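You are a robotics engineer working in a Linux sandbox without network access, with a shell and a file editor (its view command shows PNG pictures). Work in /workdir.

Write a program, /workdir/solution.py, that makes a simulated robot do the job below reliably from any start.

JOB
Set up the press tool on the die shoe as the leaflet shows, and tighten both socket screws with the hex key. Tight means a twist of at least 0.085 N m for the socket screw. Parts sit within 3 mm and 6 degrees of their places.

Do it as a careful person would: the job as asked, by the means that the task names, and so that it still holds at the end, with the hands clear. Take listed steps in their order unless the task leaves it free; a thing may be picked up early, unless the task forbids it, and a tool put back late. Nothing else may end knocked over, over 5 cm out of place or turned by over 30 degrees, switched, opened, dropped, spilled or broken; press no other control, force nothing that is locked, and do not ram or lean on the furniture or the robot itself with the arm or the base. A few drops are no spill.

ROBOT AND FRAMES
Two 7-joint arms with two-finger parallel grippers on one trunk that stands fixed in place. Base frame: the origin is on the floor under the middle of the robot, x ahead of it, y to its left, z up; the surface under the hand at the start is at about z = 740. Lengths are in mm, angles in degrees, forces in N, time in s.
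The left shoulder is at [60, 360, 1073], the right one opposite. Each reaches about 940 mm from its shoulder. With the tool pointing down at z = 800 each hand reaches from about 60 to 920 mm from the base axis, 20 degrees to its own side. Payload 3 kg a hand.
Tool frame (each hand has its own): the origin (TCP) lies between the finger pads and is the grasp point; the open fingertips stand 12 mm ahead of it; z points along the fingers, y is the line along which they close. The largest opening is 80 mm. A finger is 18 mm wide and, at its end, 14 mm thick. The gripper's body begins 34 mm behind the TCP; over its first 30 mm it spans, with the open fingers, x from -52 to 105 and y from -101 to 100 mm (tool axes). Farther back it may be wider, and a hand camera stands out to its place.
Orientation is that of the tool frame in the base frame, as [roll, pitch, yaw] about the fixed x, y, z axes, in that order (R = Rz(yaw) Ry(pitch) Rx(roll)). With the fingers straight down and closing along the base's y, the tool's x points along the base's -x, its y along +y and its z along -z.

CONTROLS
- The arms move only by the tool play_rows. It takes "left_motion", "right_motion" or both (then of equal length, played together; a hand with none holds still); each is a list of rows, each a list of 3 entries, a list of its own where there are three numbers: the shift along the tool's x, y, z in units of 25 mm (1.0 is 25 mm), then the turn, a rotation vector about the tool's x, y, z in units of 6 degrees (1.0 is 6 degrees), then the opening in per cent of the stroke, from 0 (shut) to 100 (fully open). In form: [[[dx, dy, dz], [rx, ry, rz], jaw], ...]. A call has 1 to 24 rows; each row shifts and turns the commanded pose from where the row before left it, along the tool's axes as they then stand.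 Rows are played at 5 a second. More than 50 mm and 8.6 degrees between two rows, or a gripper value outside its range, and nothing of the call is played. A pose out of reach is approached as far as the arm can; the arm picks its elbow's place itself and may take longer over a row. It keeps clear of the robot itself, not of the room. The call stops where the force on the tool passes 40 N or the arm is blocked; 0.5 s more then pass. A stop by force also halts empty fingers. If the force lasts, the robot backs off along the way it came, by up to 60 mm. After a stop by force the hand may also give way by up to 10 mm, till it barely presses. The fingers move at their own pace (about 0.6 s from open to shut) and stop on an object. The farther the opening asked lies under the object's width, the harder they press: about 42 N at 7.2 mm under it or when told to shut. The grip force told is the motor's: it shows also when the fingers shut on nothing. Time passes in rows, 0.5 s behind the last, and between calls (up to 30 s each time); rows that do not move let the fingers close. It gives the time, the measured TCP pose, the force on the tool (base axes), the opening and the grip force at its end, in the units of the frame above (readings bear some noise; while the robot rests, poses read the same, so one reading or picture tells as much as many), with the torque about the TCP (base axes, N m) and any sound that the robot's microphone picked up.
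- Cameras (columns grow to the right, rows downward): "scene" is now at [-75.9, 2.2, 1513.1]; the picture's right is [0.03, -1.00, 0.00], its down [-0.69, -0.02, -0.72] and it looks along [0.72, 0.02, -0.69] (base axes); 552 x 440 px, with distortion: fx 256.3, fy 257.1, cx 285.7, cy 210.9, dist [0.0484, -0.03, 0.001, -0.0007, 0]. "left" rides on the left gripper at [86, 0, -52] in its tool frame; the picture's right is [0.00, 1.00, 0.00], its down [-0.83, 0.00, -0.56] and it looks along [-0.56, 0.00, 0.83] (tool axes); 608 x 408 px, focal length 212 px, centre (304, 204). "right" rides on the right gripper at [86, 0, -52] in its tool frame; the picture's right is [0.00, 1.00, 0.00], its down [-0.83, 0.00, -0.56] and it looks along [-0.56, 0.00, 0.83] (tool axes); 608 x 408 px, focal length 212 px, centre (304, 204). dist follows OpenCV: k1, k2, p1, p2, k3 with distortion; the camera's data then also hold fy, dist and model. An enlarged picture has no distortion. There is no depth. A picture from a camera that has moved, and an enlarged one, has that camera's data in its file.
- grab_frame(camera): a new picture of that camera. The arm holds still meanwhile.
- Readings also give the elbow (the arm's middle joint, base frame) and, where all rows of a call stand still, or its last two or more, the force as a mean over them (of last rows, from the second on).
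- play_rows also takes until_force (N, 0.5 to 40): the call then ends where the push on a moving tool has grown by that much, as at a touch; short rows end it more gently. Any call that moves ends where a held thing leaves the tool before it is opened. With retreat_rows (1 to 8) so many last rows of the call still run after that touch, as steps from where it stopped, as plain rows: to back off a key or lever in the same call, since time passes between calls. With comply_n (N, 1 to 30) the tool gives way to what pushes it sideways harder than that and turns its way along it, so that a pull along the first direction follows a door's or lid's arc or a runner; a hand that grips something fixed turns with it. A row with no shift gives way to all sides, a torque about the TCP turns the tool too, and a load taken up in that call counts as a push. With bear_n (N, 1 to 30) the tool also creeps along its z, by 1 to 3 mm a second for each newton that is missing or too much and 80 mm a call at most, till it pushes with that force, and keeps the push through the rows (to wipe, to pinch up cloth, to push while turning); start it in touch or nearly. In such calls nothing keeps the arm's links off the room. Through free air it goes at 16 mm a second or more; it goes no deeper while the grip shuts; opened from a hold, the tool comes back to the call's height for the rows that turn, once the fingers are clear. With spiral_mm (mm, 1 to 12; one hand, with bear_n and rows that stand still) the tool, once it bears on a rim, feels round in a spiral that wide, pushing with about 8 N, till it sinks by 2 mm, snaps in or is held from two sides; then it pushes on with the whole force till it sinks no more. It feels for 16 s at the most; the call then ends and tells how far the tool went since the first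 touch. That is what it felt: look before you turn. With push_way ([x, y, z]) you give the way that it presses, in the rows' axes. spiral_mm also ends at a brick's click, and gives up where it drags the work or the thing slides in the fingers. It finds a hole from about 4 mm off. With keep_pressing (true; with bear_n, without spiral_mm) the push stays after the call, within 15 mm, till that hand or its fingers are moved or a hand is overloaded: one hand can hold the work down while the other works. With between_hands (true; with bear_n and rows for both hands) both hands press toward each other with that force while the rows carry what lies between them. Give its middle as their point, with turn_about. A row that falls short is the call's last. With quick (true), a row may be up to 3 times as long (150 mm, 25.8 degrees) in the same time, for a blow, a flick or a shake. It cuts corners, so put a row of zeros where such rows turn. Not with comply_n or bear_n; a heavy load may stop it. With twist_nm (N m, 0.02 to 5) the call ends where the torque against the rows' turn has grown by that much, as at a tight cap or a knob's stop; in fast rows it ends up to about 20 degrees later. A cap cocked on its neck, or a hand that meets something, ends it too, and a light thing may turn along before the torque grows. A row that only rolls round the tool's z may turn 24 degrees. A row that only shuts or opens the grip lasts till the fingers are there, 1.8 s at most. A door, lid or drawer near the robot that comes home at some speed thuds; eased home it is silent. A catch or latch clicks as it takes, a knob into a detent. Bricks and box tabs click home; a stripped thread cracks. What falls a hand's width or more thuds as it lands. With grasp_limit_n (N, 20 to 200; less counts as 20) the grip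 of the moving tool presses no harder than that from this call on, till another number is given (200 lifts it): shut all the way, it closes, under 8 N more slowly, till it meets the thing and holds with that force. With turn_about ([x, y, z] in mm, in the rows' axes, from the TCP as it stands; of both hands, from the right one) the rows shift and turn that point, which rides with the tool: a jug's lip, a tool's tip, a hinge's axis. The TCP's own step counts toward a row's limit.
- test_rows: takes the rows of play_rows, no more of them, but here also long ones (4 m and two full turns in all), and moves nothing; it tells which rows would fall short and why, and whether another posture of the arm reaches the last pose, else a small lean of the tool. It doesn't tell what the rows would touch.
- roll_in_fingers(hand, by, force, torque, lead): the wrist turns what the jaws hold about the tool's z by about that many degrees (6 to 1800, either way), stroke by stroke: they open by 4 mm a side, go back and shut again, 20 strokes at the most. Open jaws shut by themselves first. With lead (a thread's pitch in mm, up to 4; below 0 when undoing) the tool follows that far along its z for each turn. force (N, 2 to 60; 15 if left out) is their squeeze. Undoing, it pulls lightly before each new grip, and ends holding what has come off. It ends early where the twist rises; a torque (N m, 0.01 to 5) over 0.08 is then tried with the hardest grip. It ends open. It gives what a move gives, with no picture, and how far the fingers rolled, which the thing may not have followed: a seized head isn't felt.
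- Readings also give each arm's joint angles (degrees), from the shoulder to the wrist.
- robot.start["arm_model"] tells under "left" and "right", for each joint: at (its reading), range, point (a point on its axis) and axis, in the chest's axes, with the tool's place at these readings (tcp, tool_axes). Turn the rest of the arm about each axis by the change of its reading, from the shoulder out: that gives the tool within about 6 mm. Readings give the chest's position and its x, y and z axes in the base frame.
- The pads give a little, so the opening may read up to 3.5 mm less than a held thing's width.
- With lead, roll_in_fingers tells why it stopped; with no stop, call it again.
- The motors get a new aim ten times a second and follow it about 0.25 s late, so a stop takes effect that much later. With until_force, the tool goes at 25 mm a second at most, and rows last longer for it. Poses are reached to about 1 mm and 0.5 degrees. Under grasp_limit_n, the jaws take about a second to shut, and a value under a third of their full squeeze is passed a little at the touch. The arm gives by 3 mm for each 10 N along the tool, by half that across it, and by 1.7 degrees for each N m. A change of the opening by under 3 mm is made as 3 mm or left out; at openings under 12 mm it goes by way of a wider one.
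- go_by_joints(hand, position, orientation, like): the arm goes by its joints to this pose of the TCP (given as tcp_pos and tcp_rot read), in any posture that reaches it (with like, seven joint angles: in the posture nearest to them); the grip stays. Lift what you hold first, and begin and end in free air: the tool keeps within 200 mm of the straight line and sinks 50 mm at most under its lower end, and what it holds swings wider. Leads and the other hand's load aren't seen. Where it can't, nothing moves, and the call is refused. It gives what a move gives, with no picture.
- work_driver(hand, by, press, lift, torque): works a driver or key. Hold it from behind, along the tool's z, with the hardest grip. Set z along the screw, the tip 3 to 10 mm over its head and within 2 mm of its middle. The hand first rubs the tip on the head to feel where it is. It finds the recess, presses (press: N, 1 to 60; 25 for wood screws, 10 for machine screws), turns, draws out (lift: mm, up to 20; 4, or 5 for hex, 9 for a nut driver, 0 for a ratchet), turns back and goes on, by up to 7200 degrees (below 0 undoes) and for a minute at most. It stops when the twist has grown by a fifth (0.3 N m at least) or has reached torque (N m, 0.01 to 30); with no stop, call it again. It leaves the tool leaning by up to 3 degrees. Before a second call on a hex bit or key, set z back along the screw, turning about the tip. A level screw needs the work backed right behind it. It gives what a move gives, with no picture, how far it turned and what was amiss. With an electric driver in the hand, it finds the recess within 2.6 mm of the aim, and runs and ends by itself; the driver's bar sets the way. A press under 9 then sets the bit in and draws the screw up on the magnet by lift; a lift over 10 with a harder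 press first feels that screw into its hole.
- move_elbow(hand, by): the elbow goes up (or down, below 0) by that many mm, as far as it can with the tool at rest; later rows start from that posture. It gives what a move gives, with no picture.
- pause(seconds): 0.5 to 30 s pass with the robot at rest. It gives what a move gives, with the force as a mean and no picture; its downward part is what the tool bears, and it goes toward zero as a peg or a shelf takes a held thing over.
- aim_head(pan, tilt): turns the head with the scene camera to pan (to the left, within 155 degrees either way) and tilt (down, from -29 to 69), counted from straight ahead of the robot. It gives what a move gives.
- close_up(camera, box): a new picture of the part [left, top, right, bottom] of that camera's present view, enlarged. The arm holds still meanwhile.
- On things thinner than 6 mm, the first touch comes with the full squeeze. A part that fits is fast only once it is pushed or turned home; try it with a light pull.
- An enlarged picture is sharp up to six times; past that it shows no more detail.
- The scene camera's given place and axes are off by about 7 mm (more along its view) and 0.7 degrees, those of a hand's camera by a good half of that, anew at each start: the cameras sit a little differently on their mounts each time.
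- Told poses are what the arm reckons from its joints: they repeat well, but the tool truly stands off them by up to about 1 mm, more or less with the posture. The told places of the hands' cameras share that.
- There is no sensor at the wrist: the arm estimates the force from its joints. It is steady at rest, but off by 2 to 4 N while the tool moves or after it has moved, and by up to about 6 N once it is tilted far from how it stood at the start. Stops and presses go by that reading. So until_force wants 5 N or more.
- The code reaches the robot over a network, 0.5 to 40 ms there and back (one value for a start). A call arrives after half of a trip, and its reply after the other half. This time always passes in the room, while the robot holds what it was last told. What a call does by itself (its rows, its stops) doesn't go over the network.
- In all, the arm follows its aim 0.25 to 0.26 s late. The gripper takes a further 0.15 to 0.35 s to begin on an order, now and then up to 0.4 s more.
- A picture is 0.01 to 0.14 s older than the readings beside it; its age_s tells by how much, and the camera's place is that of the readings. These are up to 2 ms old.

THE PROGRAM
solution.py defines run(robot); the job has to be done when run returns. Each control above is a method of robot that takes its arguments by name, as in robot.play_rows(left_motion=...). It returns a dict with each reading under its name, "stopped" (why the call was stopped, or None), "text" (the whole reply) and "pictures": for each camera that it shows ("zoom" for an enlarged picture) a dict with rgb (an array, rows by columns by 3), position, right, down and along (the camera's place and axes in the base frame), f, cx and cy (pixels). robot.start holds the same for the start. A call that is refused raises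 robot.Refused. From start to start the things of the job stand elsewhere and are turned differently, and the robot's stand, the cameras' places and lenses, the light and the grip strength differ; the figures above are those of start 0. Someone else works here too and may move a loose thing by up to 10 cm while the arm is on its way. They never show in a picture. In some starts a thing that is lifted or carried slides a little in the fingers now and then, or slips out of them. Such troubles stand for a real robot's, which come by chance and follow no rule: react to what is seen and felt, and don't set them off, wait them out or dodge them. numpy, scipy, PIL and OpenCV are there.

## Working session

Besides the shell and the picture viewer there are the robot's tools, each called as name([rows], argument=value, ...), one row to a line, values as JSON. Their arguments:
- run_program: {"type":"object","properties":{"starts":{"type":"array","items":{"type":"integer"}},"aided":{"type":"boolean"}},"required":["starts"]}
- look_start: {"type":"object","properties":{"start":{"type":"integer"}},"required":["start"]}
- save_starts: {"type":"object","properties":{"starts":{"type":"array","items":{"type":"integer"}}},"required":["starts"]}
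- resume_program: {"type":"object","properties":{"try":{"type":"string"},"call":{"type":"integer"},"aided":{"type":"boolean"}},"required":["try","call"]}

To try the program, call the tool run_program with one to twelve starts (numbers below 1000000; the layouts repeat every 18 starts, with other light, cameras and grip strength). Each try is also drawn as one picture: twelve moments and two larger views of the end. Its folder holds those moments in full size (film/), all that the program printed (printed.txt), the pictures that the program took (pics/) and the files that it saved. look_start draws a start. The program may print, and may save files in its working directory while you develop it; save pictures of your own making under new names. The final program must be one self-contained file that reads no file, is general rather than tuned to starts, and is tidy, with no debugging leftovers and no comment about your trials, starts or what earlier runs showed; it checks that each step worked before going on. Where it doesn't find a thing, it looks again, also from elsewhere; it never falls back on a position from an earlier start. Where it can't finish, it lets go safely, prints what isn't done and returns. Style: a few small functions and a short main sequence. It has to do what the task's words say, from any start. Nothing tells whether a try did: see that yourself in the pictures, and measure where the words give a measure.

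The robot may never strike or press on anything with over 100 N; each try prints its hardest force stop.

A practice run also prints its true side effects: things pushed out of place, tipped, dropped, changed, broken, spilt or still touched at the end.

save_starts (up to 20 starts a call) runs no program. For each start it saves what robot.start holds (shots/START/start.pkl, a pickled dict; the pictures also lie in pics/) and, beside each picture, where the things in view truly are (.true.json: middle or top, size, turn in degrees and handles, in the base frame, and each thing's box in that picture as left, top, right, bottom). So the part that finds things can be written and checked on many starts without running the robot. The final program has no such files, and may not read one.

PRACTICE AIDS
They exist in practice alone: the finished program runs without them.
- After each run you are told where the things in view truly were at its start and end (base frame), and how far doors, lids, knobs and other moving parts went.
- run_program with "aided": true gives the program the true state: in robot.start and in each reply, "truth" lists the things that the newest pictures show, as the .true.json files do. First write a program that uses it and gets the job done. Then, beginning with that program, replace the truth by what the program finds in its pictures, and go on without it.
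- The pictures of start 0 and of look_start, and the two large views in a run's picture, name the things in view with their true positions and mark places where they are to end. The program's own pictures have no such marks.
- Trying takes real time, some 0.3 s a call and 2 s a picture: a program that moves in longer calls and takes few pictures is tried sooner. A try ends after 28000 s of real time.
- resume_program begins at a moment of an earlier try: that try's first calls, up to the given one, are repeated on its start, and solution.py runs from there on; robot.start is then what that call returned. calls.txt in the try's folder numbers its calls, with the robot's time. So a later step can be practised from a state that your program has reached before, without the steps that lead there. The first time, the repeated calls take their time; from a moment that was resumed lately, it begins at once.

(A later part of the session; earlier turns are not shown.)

```bash
cd /workdir; head -c 29000 dev/p3_job.py
```

```text
# ---- The job

class Thing(namedtuple('Thing', 'part pose score')):
    """A part as it was last seen."""

    @property
    def upright(self):
        return self.pose[4] > 60

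    @property
    def lying(self):
        return self.part is FALLEN_KEY or self.part.shape.round and not self.upright

    @property
    def top(self):
        return self.pose[:3] + UP * (self.part.shape.width if self.lying else self.part.shape.height) / 2

    @property
    def block(self):
        length, width = self.part.shape[:2]
        return *self.top, self.pose[3], width if self.upright else length, width


class Cell:
    """The two arms, the loose things that they know of, and what is built so far."""

    def __init__(self, robot):
        self.left, self.right = self.arms = Arm(robot, 'left'), Arm(robot, 'right')
        self.busy, self.things, self.built, self.lost = self.right, [], [], None

    def other(self, arm):
        return self.left if arm is self.right else self.right

    def park(self, arm):
        home = np.array([560., 480. * arm.sign, 1030.])
        if np.linalg.norm(arm.pos - home) > 20:
            arm.travel(home, -45 * arm.sign, CLEAR + 60)

    def use(self, arm):
        """Makes room for this arm."""
        self.busy = arm
        self.park(self.other(arm))
        arm.unwind()
        return arm

    def ground(self, loose=True):
        fixed = [(*self.busy.site(x, y, 0)[:2], top, self.busy.shoe[3], *size) for x, y, top, *size in FIXED]
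        return Ground(fixed + [thing.block for thing in self.built + self.things * loose if thing.score > SURE])

    def find_shoe(self):
        for x, y in (540, 0), (560, -200), (560, 180), (400, 0):
            self.use(self.right).travel(np.array([x, y, 1050.]), 0, CLEAR)
            shoe, match = fit([self.right.look()], SHOE, [x + 100, y, SHOE_TOP, 90, 0], [200, 220, 0, 10, 0], .8)
            note('shoe', shoe, match)
            if match > SURE:
                break
        else:
            raise Failure('the die shoe is not in sight')
        for arm in self.arms:
            self.use(arm).travel(shoe[:3] + [-20, 0, 200], 0, CLEAR)
            calibrate(arm, shoe)

    def remember(self, things, least):
        """Notes the things that show well enough, unless another one stands there."""
        for thing in sorted(things, key=lambda thing: -thing.score):
            gaps = [np.linalg.norm((t.top - thing.top) * [1, 1, not thing.upright]) for t in self.things + self.built]
            if thing.score > least and min(gaps, default=99) > 10:
                self.things.append(thing)

    def survey(self, centre, fallen=None):
        """Looks at the place from four sides and notes what stands there, and where a part of the fallen kind lies."""
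        arm = self.use(self.left if centre[1] > self.right.shoe[1] + 80 else self.right)
        centre, half, views = np.r_[min(centre[0], arm.shoe[0] - 20), centre[1], BOARD + 25], np.array([180, 140, 10]), []
        arm.jaw = 80.
        for yaw in np.array([90, 0, -90, -180]) * arm.sign:
            arm.travel(centre + turn([0, 0, yaw]) @ [-25, 0, 200], yaw, CLEAR)
            views.append(arm.look(centre, half))
        self.things = [thing for thing in self.things if (abs(thing.pose[:2] - centre[:2]) > half[:2] - 5).any()]
        ground, area = self.ground(loose=False), (centre[:2], half[:2])
        lifts = {part: -part.sunk for part, _, _ in PLAN[len(self.built):]} | {HANDLE: 66}
        self.remember([Thing(part, *found) for part, lift in lifts.items() for found in search(
            views, part.tints, above(part.shape, -lift), ground, area, 90 * part.shape.round, lift)], SURE)
        if fallen:
            things = [Thing(fallen, *found) for pitch in {0, 90 * fallen.shape.round}
                      for found in search(views, fallen.tints, fallen.shape, self.ground(), area, pitch, 0)]
            self.remember([Thing(FALLEN_KEY, *fit_lying(views, FALLEN_KEY.shape, np.r_[thing.pose[:3], thing.pose[3] + 90, 0], [2, 2, 2, 3, 35]))
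                           if fallen is HANDLE else thing for thing in things], .2)
        note('survey', centre, fallen and [(t.pose.round().tolist(), round(float(t.score), 2)) for t in self.things if t.part.name == fallen.name], len(self.things))

    def candidates(self, part):
        """The things that may be such a part: first where one was lost, then the known ones, then everywhere."""
        racks = [self.right.site(-38, y, 0) for y in ((240, 0, -235) if part in PLATES else (-235, 0, 240))]
        farther = [self.right.site(-180, y, 0) for y in (-130, 130, -390)]
        places = [(None, None), (racks[0], None)] + [(place, part) for place in racks + farther]
        if self.lost is not None:
            places, self.lost = [(self.lost, part)] + places, None
        for centre, fallen in places:
            if centre is not None:
                self.survey(centre, fallen)
            things = [thing for thing in self.things if thing.part.name == part.name]
            yield from sorted(things, key=lambda thing: -thing.score - (thing.lying and thing.score > SURE))

    def grasps(self, arm, thing):
        """The ways (TCP, yaw, opening) to take the thing from above, the one with the most room first."""
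        part, shape, axis = thing.part, thing.part.shape, axis_of(thing.pose)
        tcp, ground = thing.top + UP * (12 - part.hold), self.ground()
        if thing.upright:
            ways = [(tcp, yaw, shape.width, -abs(arm.wrap(yaw) + 90 * arm.sign) / 100) for yaw in range(0, 360, 5)]
        elif not thing.lying:
            ways = [(tcp + (5 * down(yaw)[:, 0] if part in PLATES else 0), yaw, shape.width, -abs(arm.wrap(yaw) + 45 * arm.sign) / 100)
                    for yaw in thing.pose[3] + np.array([0, 180])]
        else:
            back = axis * (42 if part is FALLEN_KEY else max(0, part.hold + 11 - shape.length / 2))
            tcp = thing.pose[:3] - back
            tcp[2] = np.clip(ground.at(tcp) + 12.7, tcp[2] + 3, tcp[2] + 9)
            ways = [(tcp, thing.pose[3] + flip, shape.width, -flip / 60) for flip in (0, 180)]
            ways += [(tcp + back + np.cross(UP, axis) * side * max(2, 12.5 - shape.width / 2), thing.pose[3] + flip, shape.length, -10)
                     for side in (-1, 1) for flip in (90, -90) if shape.length < 70]
        points, rated = ground.around(thing.pose, (130, 130), 2).reshape(-1, 3), []
        for tcp, yaw, width, liking in ways:
            for spare in 14, 8, 4:
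                gap = clearance(tcp, yaw, width + spare, points[points[:, 2] > tcp[2] - 9])
                if arm.turns_to(yaw):
                    rated.append((min(gap, 2) * 8 + min(gap, 8) + spare / 3 + liking, tcp, yaw, width + spare))
        return [grasp[1:] for grasp in sorted(rated, key=lambda grasp: -grasp[0])]

    def inspect(self, arm, thing, yaw, height):
        """Looks at the thing from beside and from over it, and returns it as it is seen now."""
        shape, over = thing.part.shape, np.r_[thing.pose[:2], height]
        half = abs(axis_of(thing.pose)) * shape.length / 2 + shape.width / 2 + 9
        arm.travel(np.r_[over[:2] + 55 * down(yaw)[:2, 1], max(CLEAR, height)], yaw, CLEAR)
        views = [arm.look(thing.pose[:3], half)]
        arm.move([*over[:2], arm.point[2]])
        if height < CLEAR:
            arm.lower(over, 8)
        views.append(arm.look(thing.pose[:3], half))
        if not thing.upright:
            seen = [Thing(thing.part, *fit_lying(views, shape, thing.pose, [4, 4, 3, 35 if thing.part is HANDLE else 5, 5]))]
        else:
            seen = [Thing(part, *fit(views, above(part.shape, part.sunk), np.r_[thing.top - UP * part.shape.height / 2, 0, 90], [5, 5, 4, 0, 0]))
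                    for part in ([PIN, SCREW] if thing.part in (PIN, SCREW) else [thing.part])]
            if min(score([view], above(shape, thing.part.sunk), seen[0].pose[None], .3)[0] for view in views) < .1:
                seen = [t._replace(score=0.) for t in seen if t.part is thing.part] + [t for t in seen if t.part is not thing.part]
        note('inspect', thing.pose, [(t.part.name, t.pose.round(1).tolist(), round(float(t.score), 2)) for t in seen])
        return max(seen, key=lambda thing: thing.score)

    def drag(self, arm, thing):
        """Draws a thing that leaves the fingers no room away from what stands beside it, with the shut fingertips."""
        points = self.ground().around(thing.pose, (60, 60), 2).reshape(-1, 3)
        offsets = (thing.top - points[points[:, 2] > thing.top[2] - 1]) * [1, 1, 0]
        away = (offsets / (np.linalg.norm(offsets, axis=1, keepdims=True) + 1) ** 4).sum(0) - [1e-6, 0, 0]
        away /= np.linalg.norm(away)
        note('drag', away)
        spot = thing.top + away * max(0, 11 - thing.part.shape.width / 2)
        arm.jaw = 0.
        arm.travel(np.r_[spot[:2], CLEAR], min(thing.pose[3] + np.array([90, -90]), key=lambda yaw: abs(arm.wrap(yaw) + 45 * arm.sign)), CLEAR)
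        arm.lower(spot + 5 * UP, 5)
        arm.play(arm.rows(arm.point + 24 * away, arm.yaw, 0, 6), bear_n=7)
        arm.rise(CLEAR + 20)

    def take(self, arm, thing, grasps):
        """Lowers the open hand round the thing, in another way if it meets something, and grips."""
        height, tried = arm.pos[2], []
        for tcp, yaw, opening in grasps:
            if len(tried) > 3 or any(np.linalg.norm(tcp - t) < 1 and opening > o - 8 for t, o in tried):
                continue
            note('grasp', arm.side, tcp, yaw, opening)
            tried.append((tcp, opening))
            arm.jaw = opening
            if abs(arm.wrap(yaw) - arm.yaw) > 12:
                arm.rise(CLEAR)
            arm.move([*tcp[:2], arm.pos[2]], yaw)
            short = arm.lower(tcp, 8)
            note('short %.1f' % short)
            if short < (thing.part.hold - 3 if thing.part in PLATES else 3):
                break
            arm.rise(height)
        else:
            if not thing.upright:
                self.drag(arm, thing)
            raise Trouble(f'the fingers meet something beside the {thing.part.name}')
        arm.grip(0)
        if arm.width < max(3, opening - 22):
            raise Trouble(f'the fingers did not get the {thing.part.name}')
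        arm.held = arm.width
        arm.tip = arm.rot.T @ (2 * thing.pose[:3] - thing.top - arm.pos) * [not thing.upright, 0, 1]

    def pick(self, part, takers):
        """Finds a loose part of the kind and lifts it. Returns the arm and the thing as it lay."""
        for thing in self.candidates(part):
            able = [arm for arm in self.arms if arm.lean(thing.top) < 6] or [min(self.arms, key=lambda arm: arm.lean(thing.top))]
            arm = self.use(min(able, key=lambda arm: np.linalg.norm(arm.outward(thing.top))
                               - 1000 * ((self.other(arm) if thing.lying else arm) in takers)))
            self.things = [t for t in self.things if t is not thing]
            _, yaw, arm.jaw = self.grasps(arm, thing)[0]
            thing = self.inspect(arm, thing, yaw, thing.top[2] + 50)
            if thing.part.name == part.name and thing.score > SURE:
                self.take(arm, thing, self.grasps(arm, thing))
                arm.rise(arm.point[2] + part.sunk + 8, 7)
                return arm, thing
            self.things += [thing] * int(thing.score > SURE)
        raise Failure(f'the {part.name} is not in sight')

    def carry(self, arm, goal, yaw, radius):
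        """Takes what the hand holds to over the goal, no higher than the things on the way ask."""
        ground = self.ground()
        near = max(ground.around(point, [radius + 25] * 2, 3)[..., 2].max() for point in np.linspace(arm.point, goal, 30))
        height = max(CLEAR - 40 - arm.tip[2], BOARD + 42, goal[2], min(near, CLEAR) + 9)
        arm.travel(np.r_[goal[:2], height], yaw, height, 25)

    def set_down(self, arm, thing):
        """Puts what the hand holds on the free bench in front of the shoe, where both arms reach it."""
        shape, spot = thing.part.shape, arm.site(-135, 0, BENCH - SHOE_TOP)
        yaw = arm.yaw - thing.pose[3] - 90 * (thing.part is FALLEN_KEY) if thing.lying else -90 * arm.sign
        self.carry(arm, spot, yaw, 0 if thing.upright else shape.length / 2)
        arm.lower(spot + 8 * UP)
        arm.lower(spot - 3 * UP, 5, 2)
        note('set down', arm.point)
        self.things.append(Thing(thing.part, np.r_[arm.point + thing.top - thing.pose[:3], 90, 90 * thing.upright], 1.))
        self.lost = arm.point if thing.lying else None
        arm.grip(min(80, arm.width + 14))
        arm.rise(CLEAR + 20)

    def hand_over(self, giver, thing):
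        """Turns a part that was lying upright and lets the other hand take it by its top."""
        taker, part, yaw = self.other(giver), thing.part, -90 * giver.sign
        tilt = np.degrees(np.arccos(-axis_of(thing.pose) @ giver.rot[:, 2]))
        giver.tip = giver.tip - [0, 0, part.shape.width / 2]
        spot = giver.site(-150, 0, 160)
        giver.travel(spot, yaw, spot[2], 25)
        giver.move(spot, yaw, tilt)
        taker.unwind()
        thing, heading = (Thing(HANDLE, np.r_[spot, 0, 0], 1.), 0) if part is FALLEN_KEY else (Thing(part, np.r_[spot, 0, 90], 1.), -yaw)
        taker.jaw = thing.part.shape.width + 14
        taker.travel(thing.top + [0, -80 * giver.sign, 90], heading, CLEAR + 150)
        seen = self.inspect(taker, thing, heading, thing.top[2] + 65)
        if seen.score < .2:
            raise Trouble(f'the {part.name} does not show in the {giver.side} hand')
        heading += ((seen.pose[3] + 90) % 180 - 90) * (part is FALLEN_KEY)
        thing = thing._replace(pose=np.r_[seen.top - UP * thing.part.shape.height / 2, seen.pose[3:]])
        self.take(taker, thing, [(thing.top + UP * (12 - part.hold), heading, taker.jaw)])
        giver.grip(part.shape.width + 14)
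        giver.move(giver.point - 90 * giver.rot[:, 2], yaw, tilt)
        giver.move(giver.point + [0, 130 * giver.sign, 60], yaw)
        return self.use(taker)

    def fetch(self, part, takers):
        """Returns one of the takers once it holds the part the right way up."""
        for _ in range(4):
            arm, thing = self.pick(part, takers)
            if not thing.lying and arm in takers:
                return arm
            if thing.lying and axis_of(thing.pose) @ arm.rot[:, 0] < -.95 and self.other(arm) in takers:
                return self.hand_over(arm, thing)
            self.set_down(arm, thing)
        raise Trouble(f'no arm got hold of the {part.name}')

    def sight(self, arm, part, mouth, yaw, touched):
        """Looks at the held part and its hole from two sides. Corrects the tip for sliding; returns where the hole is."""
        shape, shots = part.shape, []
        for heading in (0, yaw) if part.hole else (yaw,):
            arm.move(mouth + 16 * UP, heading)
            half = [12, 12, shape.length / 2 + 18] if shape.round else [30, 80, 10]
            shots.append((arm.look(arm.point + UP * (shape.height / 2 - 10 * shape.round), np.array(half)), arm.rot))
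        guess = np.r_[down() @ arm.tip + UP * shape.height / 2, 0, 90 * shape.round]
        foot = shape._replace(edges=shape.edges[shape.edges[:, 0] < 20 - shape.length / 2])
        pose, match = fit(arm.in_hand(shots[-1][0]), *((foot, guess, [7 * touched, 1, 0, 0, 0]) if shape.round else (shape, guess, [9, 1, 4, 1, 9])))
        note('in hand', down() @ (pose[:3] - UP * shape.height / 2), arm.tip, pose[3:], '%.2f' % match)
        if match > SURE:
            arm.tip = down() @ (pose[:3] - UP * shape.height / 2) * [1, 0, 1]
        if not part.hole:
            return mouth
        views = [View(v.rgb, v.pos - np.clip(pose[1], -.6, .6) * rot[:, 1], v.axes, v.f, v.centre) for v, rot in shots]
        hole, match = fit(views, ring(part.hole), np.r_[mouth, 0, 0], [2, 2, 1.5, 0, 0])
        note('hole', hole[:3] - mouth, '%.2f' % match)
        return hole[:3] if match > .4 and np.linalg.norm(hole[:3] - mouth) < 4 else mouth

    def feel(self, arm, part, aim, taps):
        """Taps round the aim, and tells whether the foot of the held part has sunk into its guide."""
        for tap in taps * (1 if part.hole else 2):
            for height, force in (9, 10), (3, 8), (-9, 5):
                arm.lower(aim + arm.rot @ [*tap, 0] + height * UP, force, 3)
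            if part in BUTTONS:
                arm.stay(6, bear_n=13, comply_n=2)
            note('tap', tap, arm.point - aim)
            if arm.point[2] < aim[2] - (3 if part in BUTTONS else 5):
                return True
        return False

    def insert(self, arm, part, x, y):
        """Puts the held part into its hole or over the pillars, and lets go."""
        mouth, yaw = arm.site(x, y, part.mouth), arm.shoe[3] - 90 - 90 * arm.sign
        end = arm.site(x, y, part.foot + (8 if part is SPRING else -1))[2]
        if part.shape.round and part.mouth:
            self.carry(arm, arm.site(-55, y, 0), 0 if part.hole else yaw, 0)
        self.carry(arm, mouth + 16 * UP, 0 if part.hole else yaw, 0 if part.shape.round else 75)
        for attempt in range(3):
            aim = self.sight(arm, part, mouth, yaw, attempt > 0)
            if self.feel(arm, part, aim, TAPS if attempt else TAPS[:1]):
                break
            arm.tip = arm.tip + UP * (arm.point[2] - aim[2])
            arm.rise(mouth[2] + 16, 8)
        else:
            raise Trouble(f'the {part.name} does not go in')
        if arm.lower([*arm.point[:2], end], step=4) > 2 and part is not SPRING:
            arm.stay(8, bear_n=17 if part.foot < 0 else 6, comply_n=2)
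        note('end', arm.point - aim, '%.1f' % (arm.point[2] - end))
        arm.grip(part.shape.width + 11)
        arm.rise(CLEAR + 20)

    def placed(self, arm, part, x, y):
        """The part as it is seen in its guide, or None."""
        shape, views, way = part.shape, [], part.mouth - part.foot
        guess = np.r_[arm.site(x, y, part.foot + shape.height / 2 + way / 2), arm.shoe[3], 90 * shape.round]
        top, hidden = Thing(part, guess, 0).top, way if part.hole else 0
        shown = shape.height - hidden
        arm.jaw = 60.
        for aside in -35, 35:
            arm.travel(np.r_[top[:2] + [-50, aside], max(CLEAR, top[2] + 60)], 0, CLEAR)
            views.append(arm.look(top - UP * shown / 2, np.r_[(16, 16) if shape.round else (30, 78), (shown + way) / 2 + 6]))
        spans = [2, 2, way / 2 + 3] + ([0, 0] if shape.round else [1, 6])
        thing = Thing(part, *fit(views, above(shape, hidden) if shape.round else shape, guess, spans))
        note('placed', thing.pose - guess + [0, 0, way / 2, 0, 0], '%.2f' % thing.score)
        return thing._replace(score=1.) if thing.score > SURE and np.linalg.norm(thing.pose[:2] - guess[:2]) < 4 else None

    def press(self, arm, thing):
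        """Pushes the part home with the shut fingertips."""
        arm.jaw = 0.
        arm.travel(np.r_[thing.top[:2], max(CLEAR, thing.top[2] + 45)], -90 * arm.sign, CLEAR)
        arm.lower(thing.top + 6 * UP, step=4)
        for force in (12, 22, 30) if thing.part in BUTTONS else (10,):
            arm.stay(7, bear_n=force, comply_n=2)
        note('press', arm.pos - thing.top - 12.3 * UP)
        arm.stay(3, bear_n=1)
        arm.rise(CLEAR + 20)

    def seated(self, arm, part, x, y):
        """The part once it sits at its place, or None if it isn't there. One that stands proud is pushed home."""
        for allowed in 1.5, 1.5, 2.5:
            thing = self.placed(self.use(arm), part, x, y)
            if thing is None:
                return None
            slant = 0 if thing.upright else 40 * abs(axis_of(thing.pose)[2]) - .5
            if thing.top[2] + slant < arm.site(x, y, part.foot + part.shape.height + allowed)[2]:
                return thing
            self.press(arm, thing)
        raise Failure(f'the {part.name} does not go home')

    def let_go(self):
        """Puts down whatever the hands hold and lifts them clear. Notes where to look for it."""
        self.lost = self.busy.pos
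        for arm in self.other(self.busy), self.busy:
            if arm.held:
                arm.travel(arm.site(-135, 40 * arm.sign, CLEAR - SHOE_TOP), arm.yaw, CLEAR)
                arm.lower(np.r_[arm.point[:2], BENCH - 3], 5)
                self.lost = arm.point
            if arm.jaw == 0:
                arm.grip(min(80, arm.width + 12))
            arm.rise(CLEAR + 20)

    def install(self, part, x, y):
        leans = [arm.lean(arm.site(x, y, part.mouth), part.shape.height) for arm in self.arms]
        takers = [arm for arm, lean in zip(self.arms, leans) if lean <= max(min(leans), 8 if part is SCREW else 2.5)]
        for _ in range(7):
            try:
                self.insert(self.fetch(part, takers), part, x, y)
                self.lost = self.busy.pos
            except Trouble as trouble:
                print(f'{part.name}: {trouble}; looking again')
                self.let_go()
            thing = self.seated(self.busy if self.busy in takers else takers[0], part, x, y)
            if thing:
                self.things = [t for t in self.things if np.linalg.norm(t.top - thing.top) > 10]
                self.built, self.lost = self.built + [thing], None
                return
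        raise Failure(f'the {part.name} could not be fitted')

    def find_tip(self, arm):
        """Measures where the key's tip hangs; it can swing and slide between the pads. Returns the picture."""
        view = arm.look(arm.pos + arm.rot @ [0, 0, 52], np.array([30, 30, 58]))
        pose, match = fit(arm.in_hand(view), KEY_TIP, np.r_[down() @ arm.tip, 0, 90], [6, 2, 5, 0, 0])
        note('tip', down() @ pose[:3], '%.2f' % match)
        if match > .5:
            arm.tip = down() @ pose[:3]
        return view

    def draw_out(self, arm, height):
        """Lifts the key out of a socket. It binds while it is twisted, so it is eased back into its play first."""
        for spin in -5, -3, 7, -10:
            arm.play([(-UP / 2, spin / 2 * UP)] * 2 + [(0 * UP, 0 * UP)])
            if arm.play(arm.rows(np.r_[arm.point[:2], height], arm.yaw, 0, 4), until_force=9):
                return
            note('binds', arm.point, arm.torque)
        raise Trouble('the key sticks in the screw')

    def stroke(self, arm, head):
        """Sets the key into the screw head and turns it by up to four flats. Returns the head's place and whether it resisted."""
        out = arm.outward(head)
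        start = np.degrees(np.arctan2(out[1], out[0])) + 170
        arm.travel(head + 17 * UP, start, head[2] + 17 if np.linalg.norm(arm.point[:2] - head[:2]) < 9 else SHOE_TOP + 105)
        pose, match = fit([self.find_tip(arm)], above(SCREW.shape, 24.5), np.r_[head - 15 * UP, 0, 90], [2, 2, 0, 0, 0])
        note('head', pose[:2] - head[:2], '%.2f' % match)
        head = pose[:3] + 15 * UP if match > SURE else head
        arm.move(head + 6 * UP)
        arm.lower(head - 10 * UP, 5, 3)
        z0 = arm.point[2]
        if abs(arm.tip[0]) > 1:
            arm.play(arm.rows(arm.point, arm.yaw - 61, 0, 9), bear_n=5, twist_nm=.3)
            arm.tip[0] = 0
            arm.play(arm.rows(np.r_[head[:2], arm.point[2]], arm.yaw, 0, 1))
        resisted = not arm.play([(0 * UP, 12.3 * UP)] * round((arm.yaw - start + 246) / 12.3), bear_n=5, twist_nm=.3)
        note('stroke', '%.1f: %.1f>%.1f' % (head[2] - SHOE_TOP - SOCKET, z0 - SHOE_TOP, arm.point[2] - SHOE_TOP), arm.point[:2] - head[:2], resisted, '%.0f' % (start - arm.yaw), arm.torque, arm.width)
        depth = head[2] - arm.point[2]
        self.draw_out(arm, head[2] + 19)
        return head - UP * max(0, depth - SOCKET), resisted and depth > SOCKET - 2

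    def put_back(self, arm, home, yaw):
        """Stands the key in its holder again."""
        arm.travel(home + 16 * UP, yaw, SHOE_TOP + 105)
        hole, match = fit([self.find_tip(arm)], ring(HANDLE.hole), np.r_[home, 0, 0], [2.5, 2.5, 0, 0, 0])
        note('holder', hole[:3] - home, match)
        if not self.feel(arm, HANDLE, hole[:3] if match > SURE else home, TAPS):
            raise Trouble('it does not go into its holder')
        note('key back', arm.lower([*arm.point[:2], home[2] - 22], step=4))
        arm.grip(34)
        arm.rise(CLEAR + 60)

    def tighten(self):
        """Runs both screws down by turns, so that the shank plate stays level, and puts the key back."""
        arm, key = self.right, next(self.candidates(HANDLE), None)
        if key is None:
            raise Failure('the hex key is not in sight')
        heads, stops, i = [thing.top for thing in self.built if thing.part is SCREW], [0, 0], 1
        for _ in range(60):
            try:
                if not arm.held:
                    self.fetch(HANDLE, [arm]).tip[2] += 87
                if min(stops) >= 2:
                    return self.put_back(arm, np.r_[key.pose[:2], BOARD], (key.pose[3] + 45) % 180 - 45)
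                heads[i], resisted = self.stroke(arm, heads[i])
                stops[i] = (stops[i] + 1) * resisted
                if stops[1 - i] <= stops[i] and (resisted or heads[i][2] < heads[1 - i][2] - 1.2):
                    i = 1 - i
            except Trouble as trouble:
                print(f'hex key: {trouble}; trying again')
                if not arm.held:
                    self.let_go()
        raise Failure('the screws did not get tight' if min(stops) < 2 else 'the hex key is not back in its holder')


def run(robot):
    cell = Cell(robot)
    try:
        cell.find_shoe()
        for step in PLAN:
            cell.install(*step)
        cell.tighten()
        if not cell.seated(cell.right, SHANK_PLATE, 0, 0):
            raise Failure('the shank plate no longer shows at its place')
        print('The press tool is set up and both screws are tight.')
    except (Failure, Trouble, robot.Refused) as trouble:
        print(f'Not finished, {trouble}. Not fitted: {[part.name for part, _, _ in PLAN[len(cell.built):]]}; screws not tight.')
        cell.let_go()
    for arm in cell.arms:
        cell.park(arm)
```

```bash
cd /workdir; ls runs | tail -8; cat dev/sh.py; cat dev/lg.py; cat /tmp/o.py; nproc; free -g
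```

```text
036_start3
036_start6
036_start7
036_start8
036_start9
037_start7
038_start3
038_start4
# sh.py RUN call... : the views whose call number lies in the given ranges a-b
import sys; sys.path.insert(0,'/workdir/dev')
import lg,os
V,_=lg.log(sys.argv[1]); R=[list(map(int,a.split('-'))) for a in sys.argv[2:]]
lg.sheet([(i,v) for i,v in enumerate(V) if any(r[0]<=int(v.tag.split()[0])<=r[-1] for r in R)],cols=int(os.environ.get('C',4)),w=int(os.environ.get('W',450)))
import sys; sys.path.insert(0,'/workdir/dev')
from core import *
def log(run):
    L=pickle.load(open(f'/workdir/runs/{run}/log.pkl','rb')); out=[]
    for d in L:
        if 'rgb' in d:
            v=View(cv2.imdecode(d['rgb'],1),d['pos'],d['axes'],d['f'],d['centre']); v.__dict__.update({k:x for k,x in d.items() if k not in ('rgb',)}); out.append(v)
    return out,{k:x for d in L if 'rgb' not in d for k,x in d.items()}
def sheet(views,cols=4,w=int(__import__("os").environ.get("W",300)),out='/tmp/m.png'):
    ims=[]
    for i,v in views:
        im=cv2.rotate(v.rgb[:,:,::-1],cv2.ROTATE_180); s=w/max(im.shape[:2]); im=cv2.resize(im,None,fx=s,fy=s,interpolation=cv2.INTER_AREA)
        cv2.putText(im,'%d %s'%(i,v.tag),(2,12),0,.42,(0,255,255),1); ims.append(im)
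    h=max(i.shape[0] for i in ims); M=np.zeros((h*((len(ims)+cols-1)//cols),w*cols,3),np.uint8)
    for k,im in enumerate(ims): M[k//cols*h:k//cols*h+im.shape[0],k%cols*w:k%cols*w+im.shape[1]]=im
    cv2.imwrite(out,M)
if __name__=='__main__':
    V,_=log(sys.argv[1])
    if len(sys.argv)==2: print(' | '.join('%d %s'%(i,v.tag) for i,v in enumerate(V)))
    else: sheet([(int(i),V[int(i)]) for i in sys.argv[2:]])
import sys; sys.path.insert(0,'/workdir'); sys.path.insert(0,'/workdir/dev')
import solution as S, lg, time, numpy as np
from solution import *
class R: 
    start={f'{s}_{k}':v for s in('left','right') for k,v in dict(tcp_pos=[600,0,1000],tcp_rot=[180,0,180],gripper_width=80,ft_torque=[0,0,0]).items()}|{'left_joint angles':[0]*7,'right_joint angles':[0]*7}
def offline(run,call,first,fallen,centre):
    V,_=lg.log(run); c=restore(R,run,call); it=iter(V[first:first+4])
    Arm.travel=lambda *a:None; Cell.use=lambda c,a:a
    Arm.look=lambda s,*a:(lambda v:View(v.rgb,v.pos,v.axes,v.f,v.centre))(next(it))
    t=time.time(); S._survey(c,np.array(centre),fallen); print('time',time.time()-t)
    return c,V
if __name__=='__main__':
    c,V=offline('036_start3',32,11,None,[700,-265,0])
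    for t in c.things: print(t.part.name,t.pose,'%.2f'%t.score)
    c,V=offline('036_start2',276,73,STRIPPER,[703,266,0])
    for t in c.things: print(t.part.name,t.pose,'%.2f'%t.score)
    t=[t for t in c.things if t.part is STRIPPER][0]; c.things.remove(t) if 0 else None; c.things=[u for u in c.things if u is not t]
    t0=time.time(); print(c.grasps(c.left,t)[:3],time.time()-t0)
2
               total        used        free      shared  buff/cache   available
Mem:               3           0           3           0           0           3
Swap:              0           0           0
```

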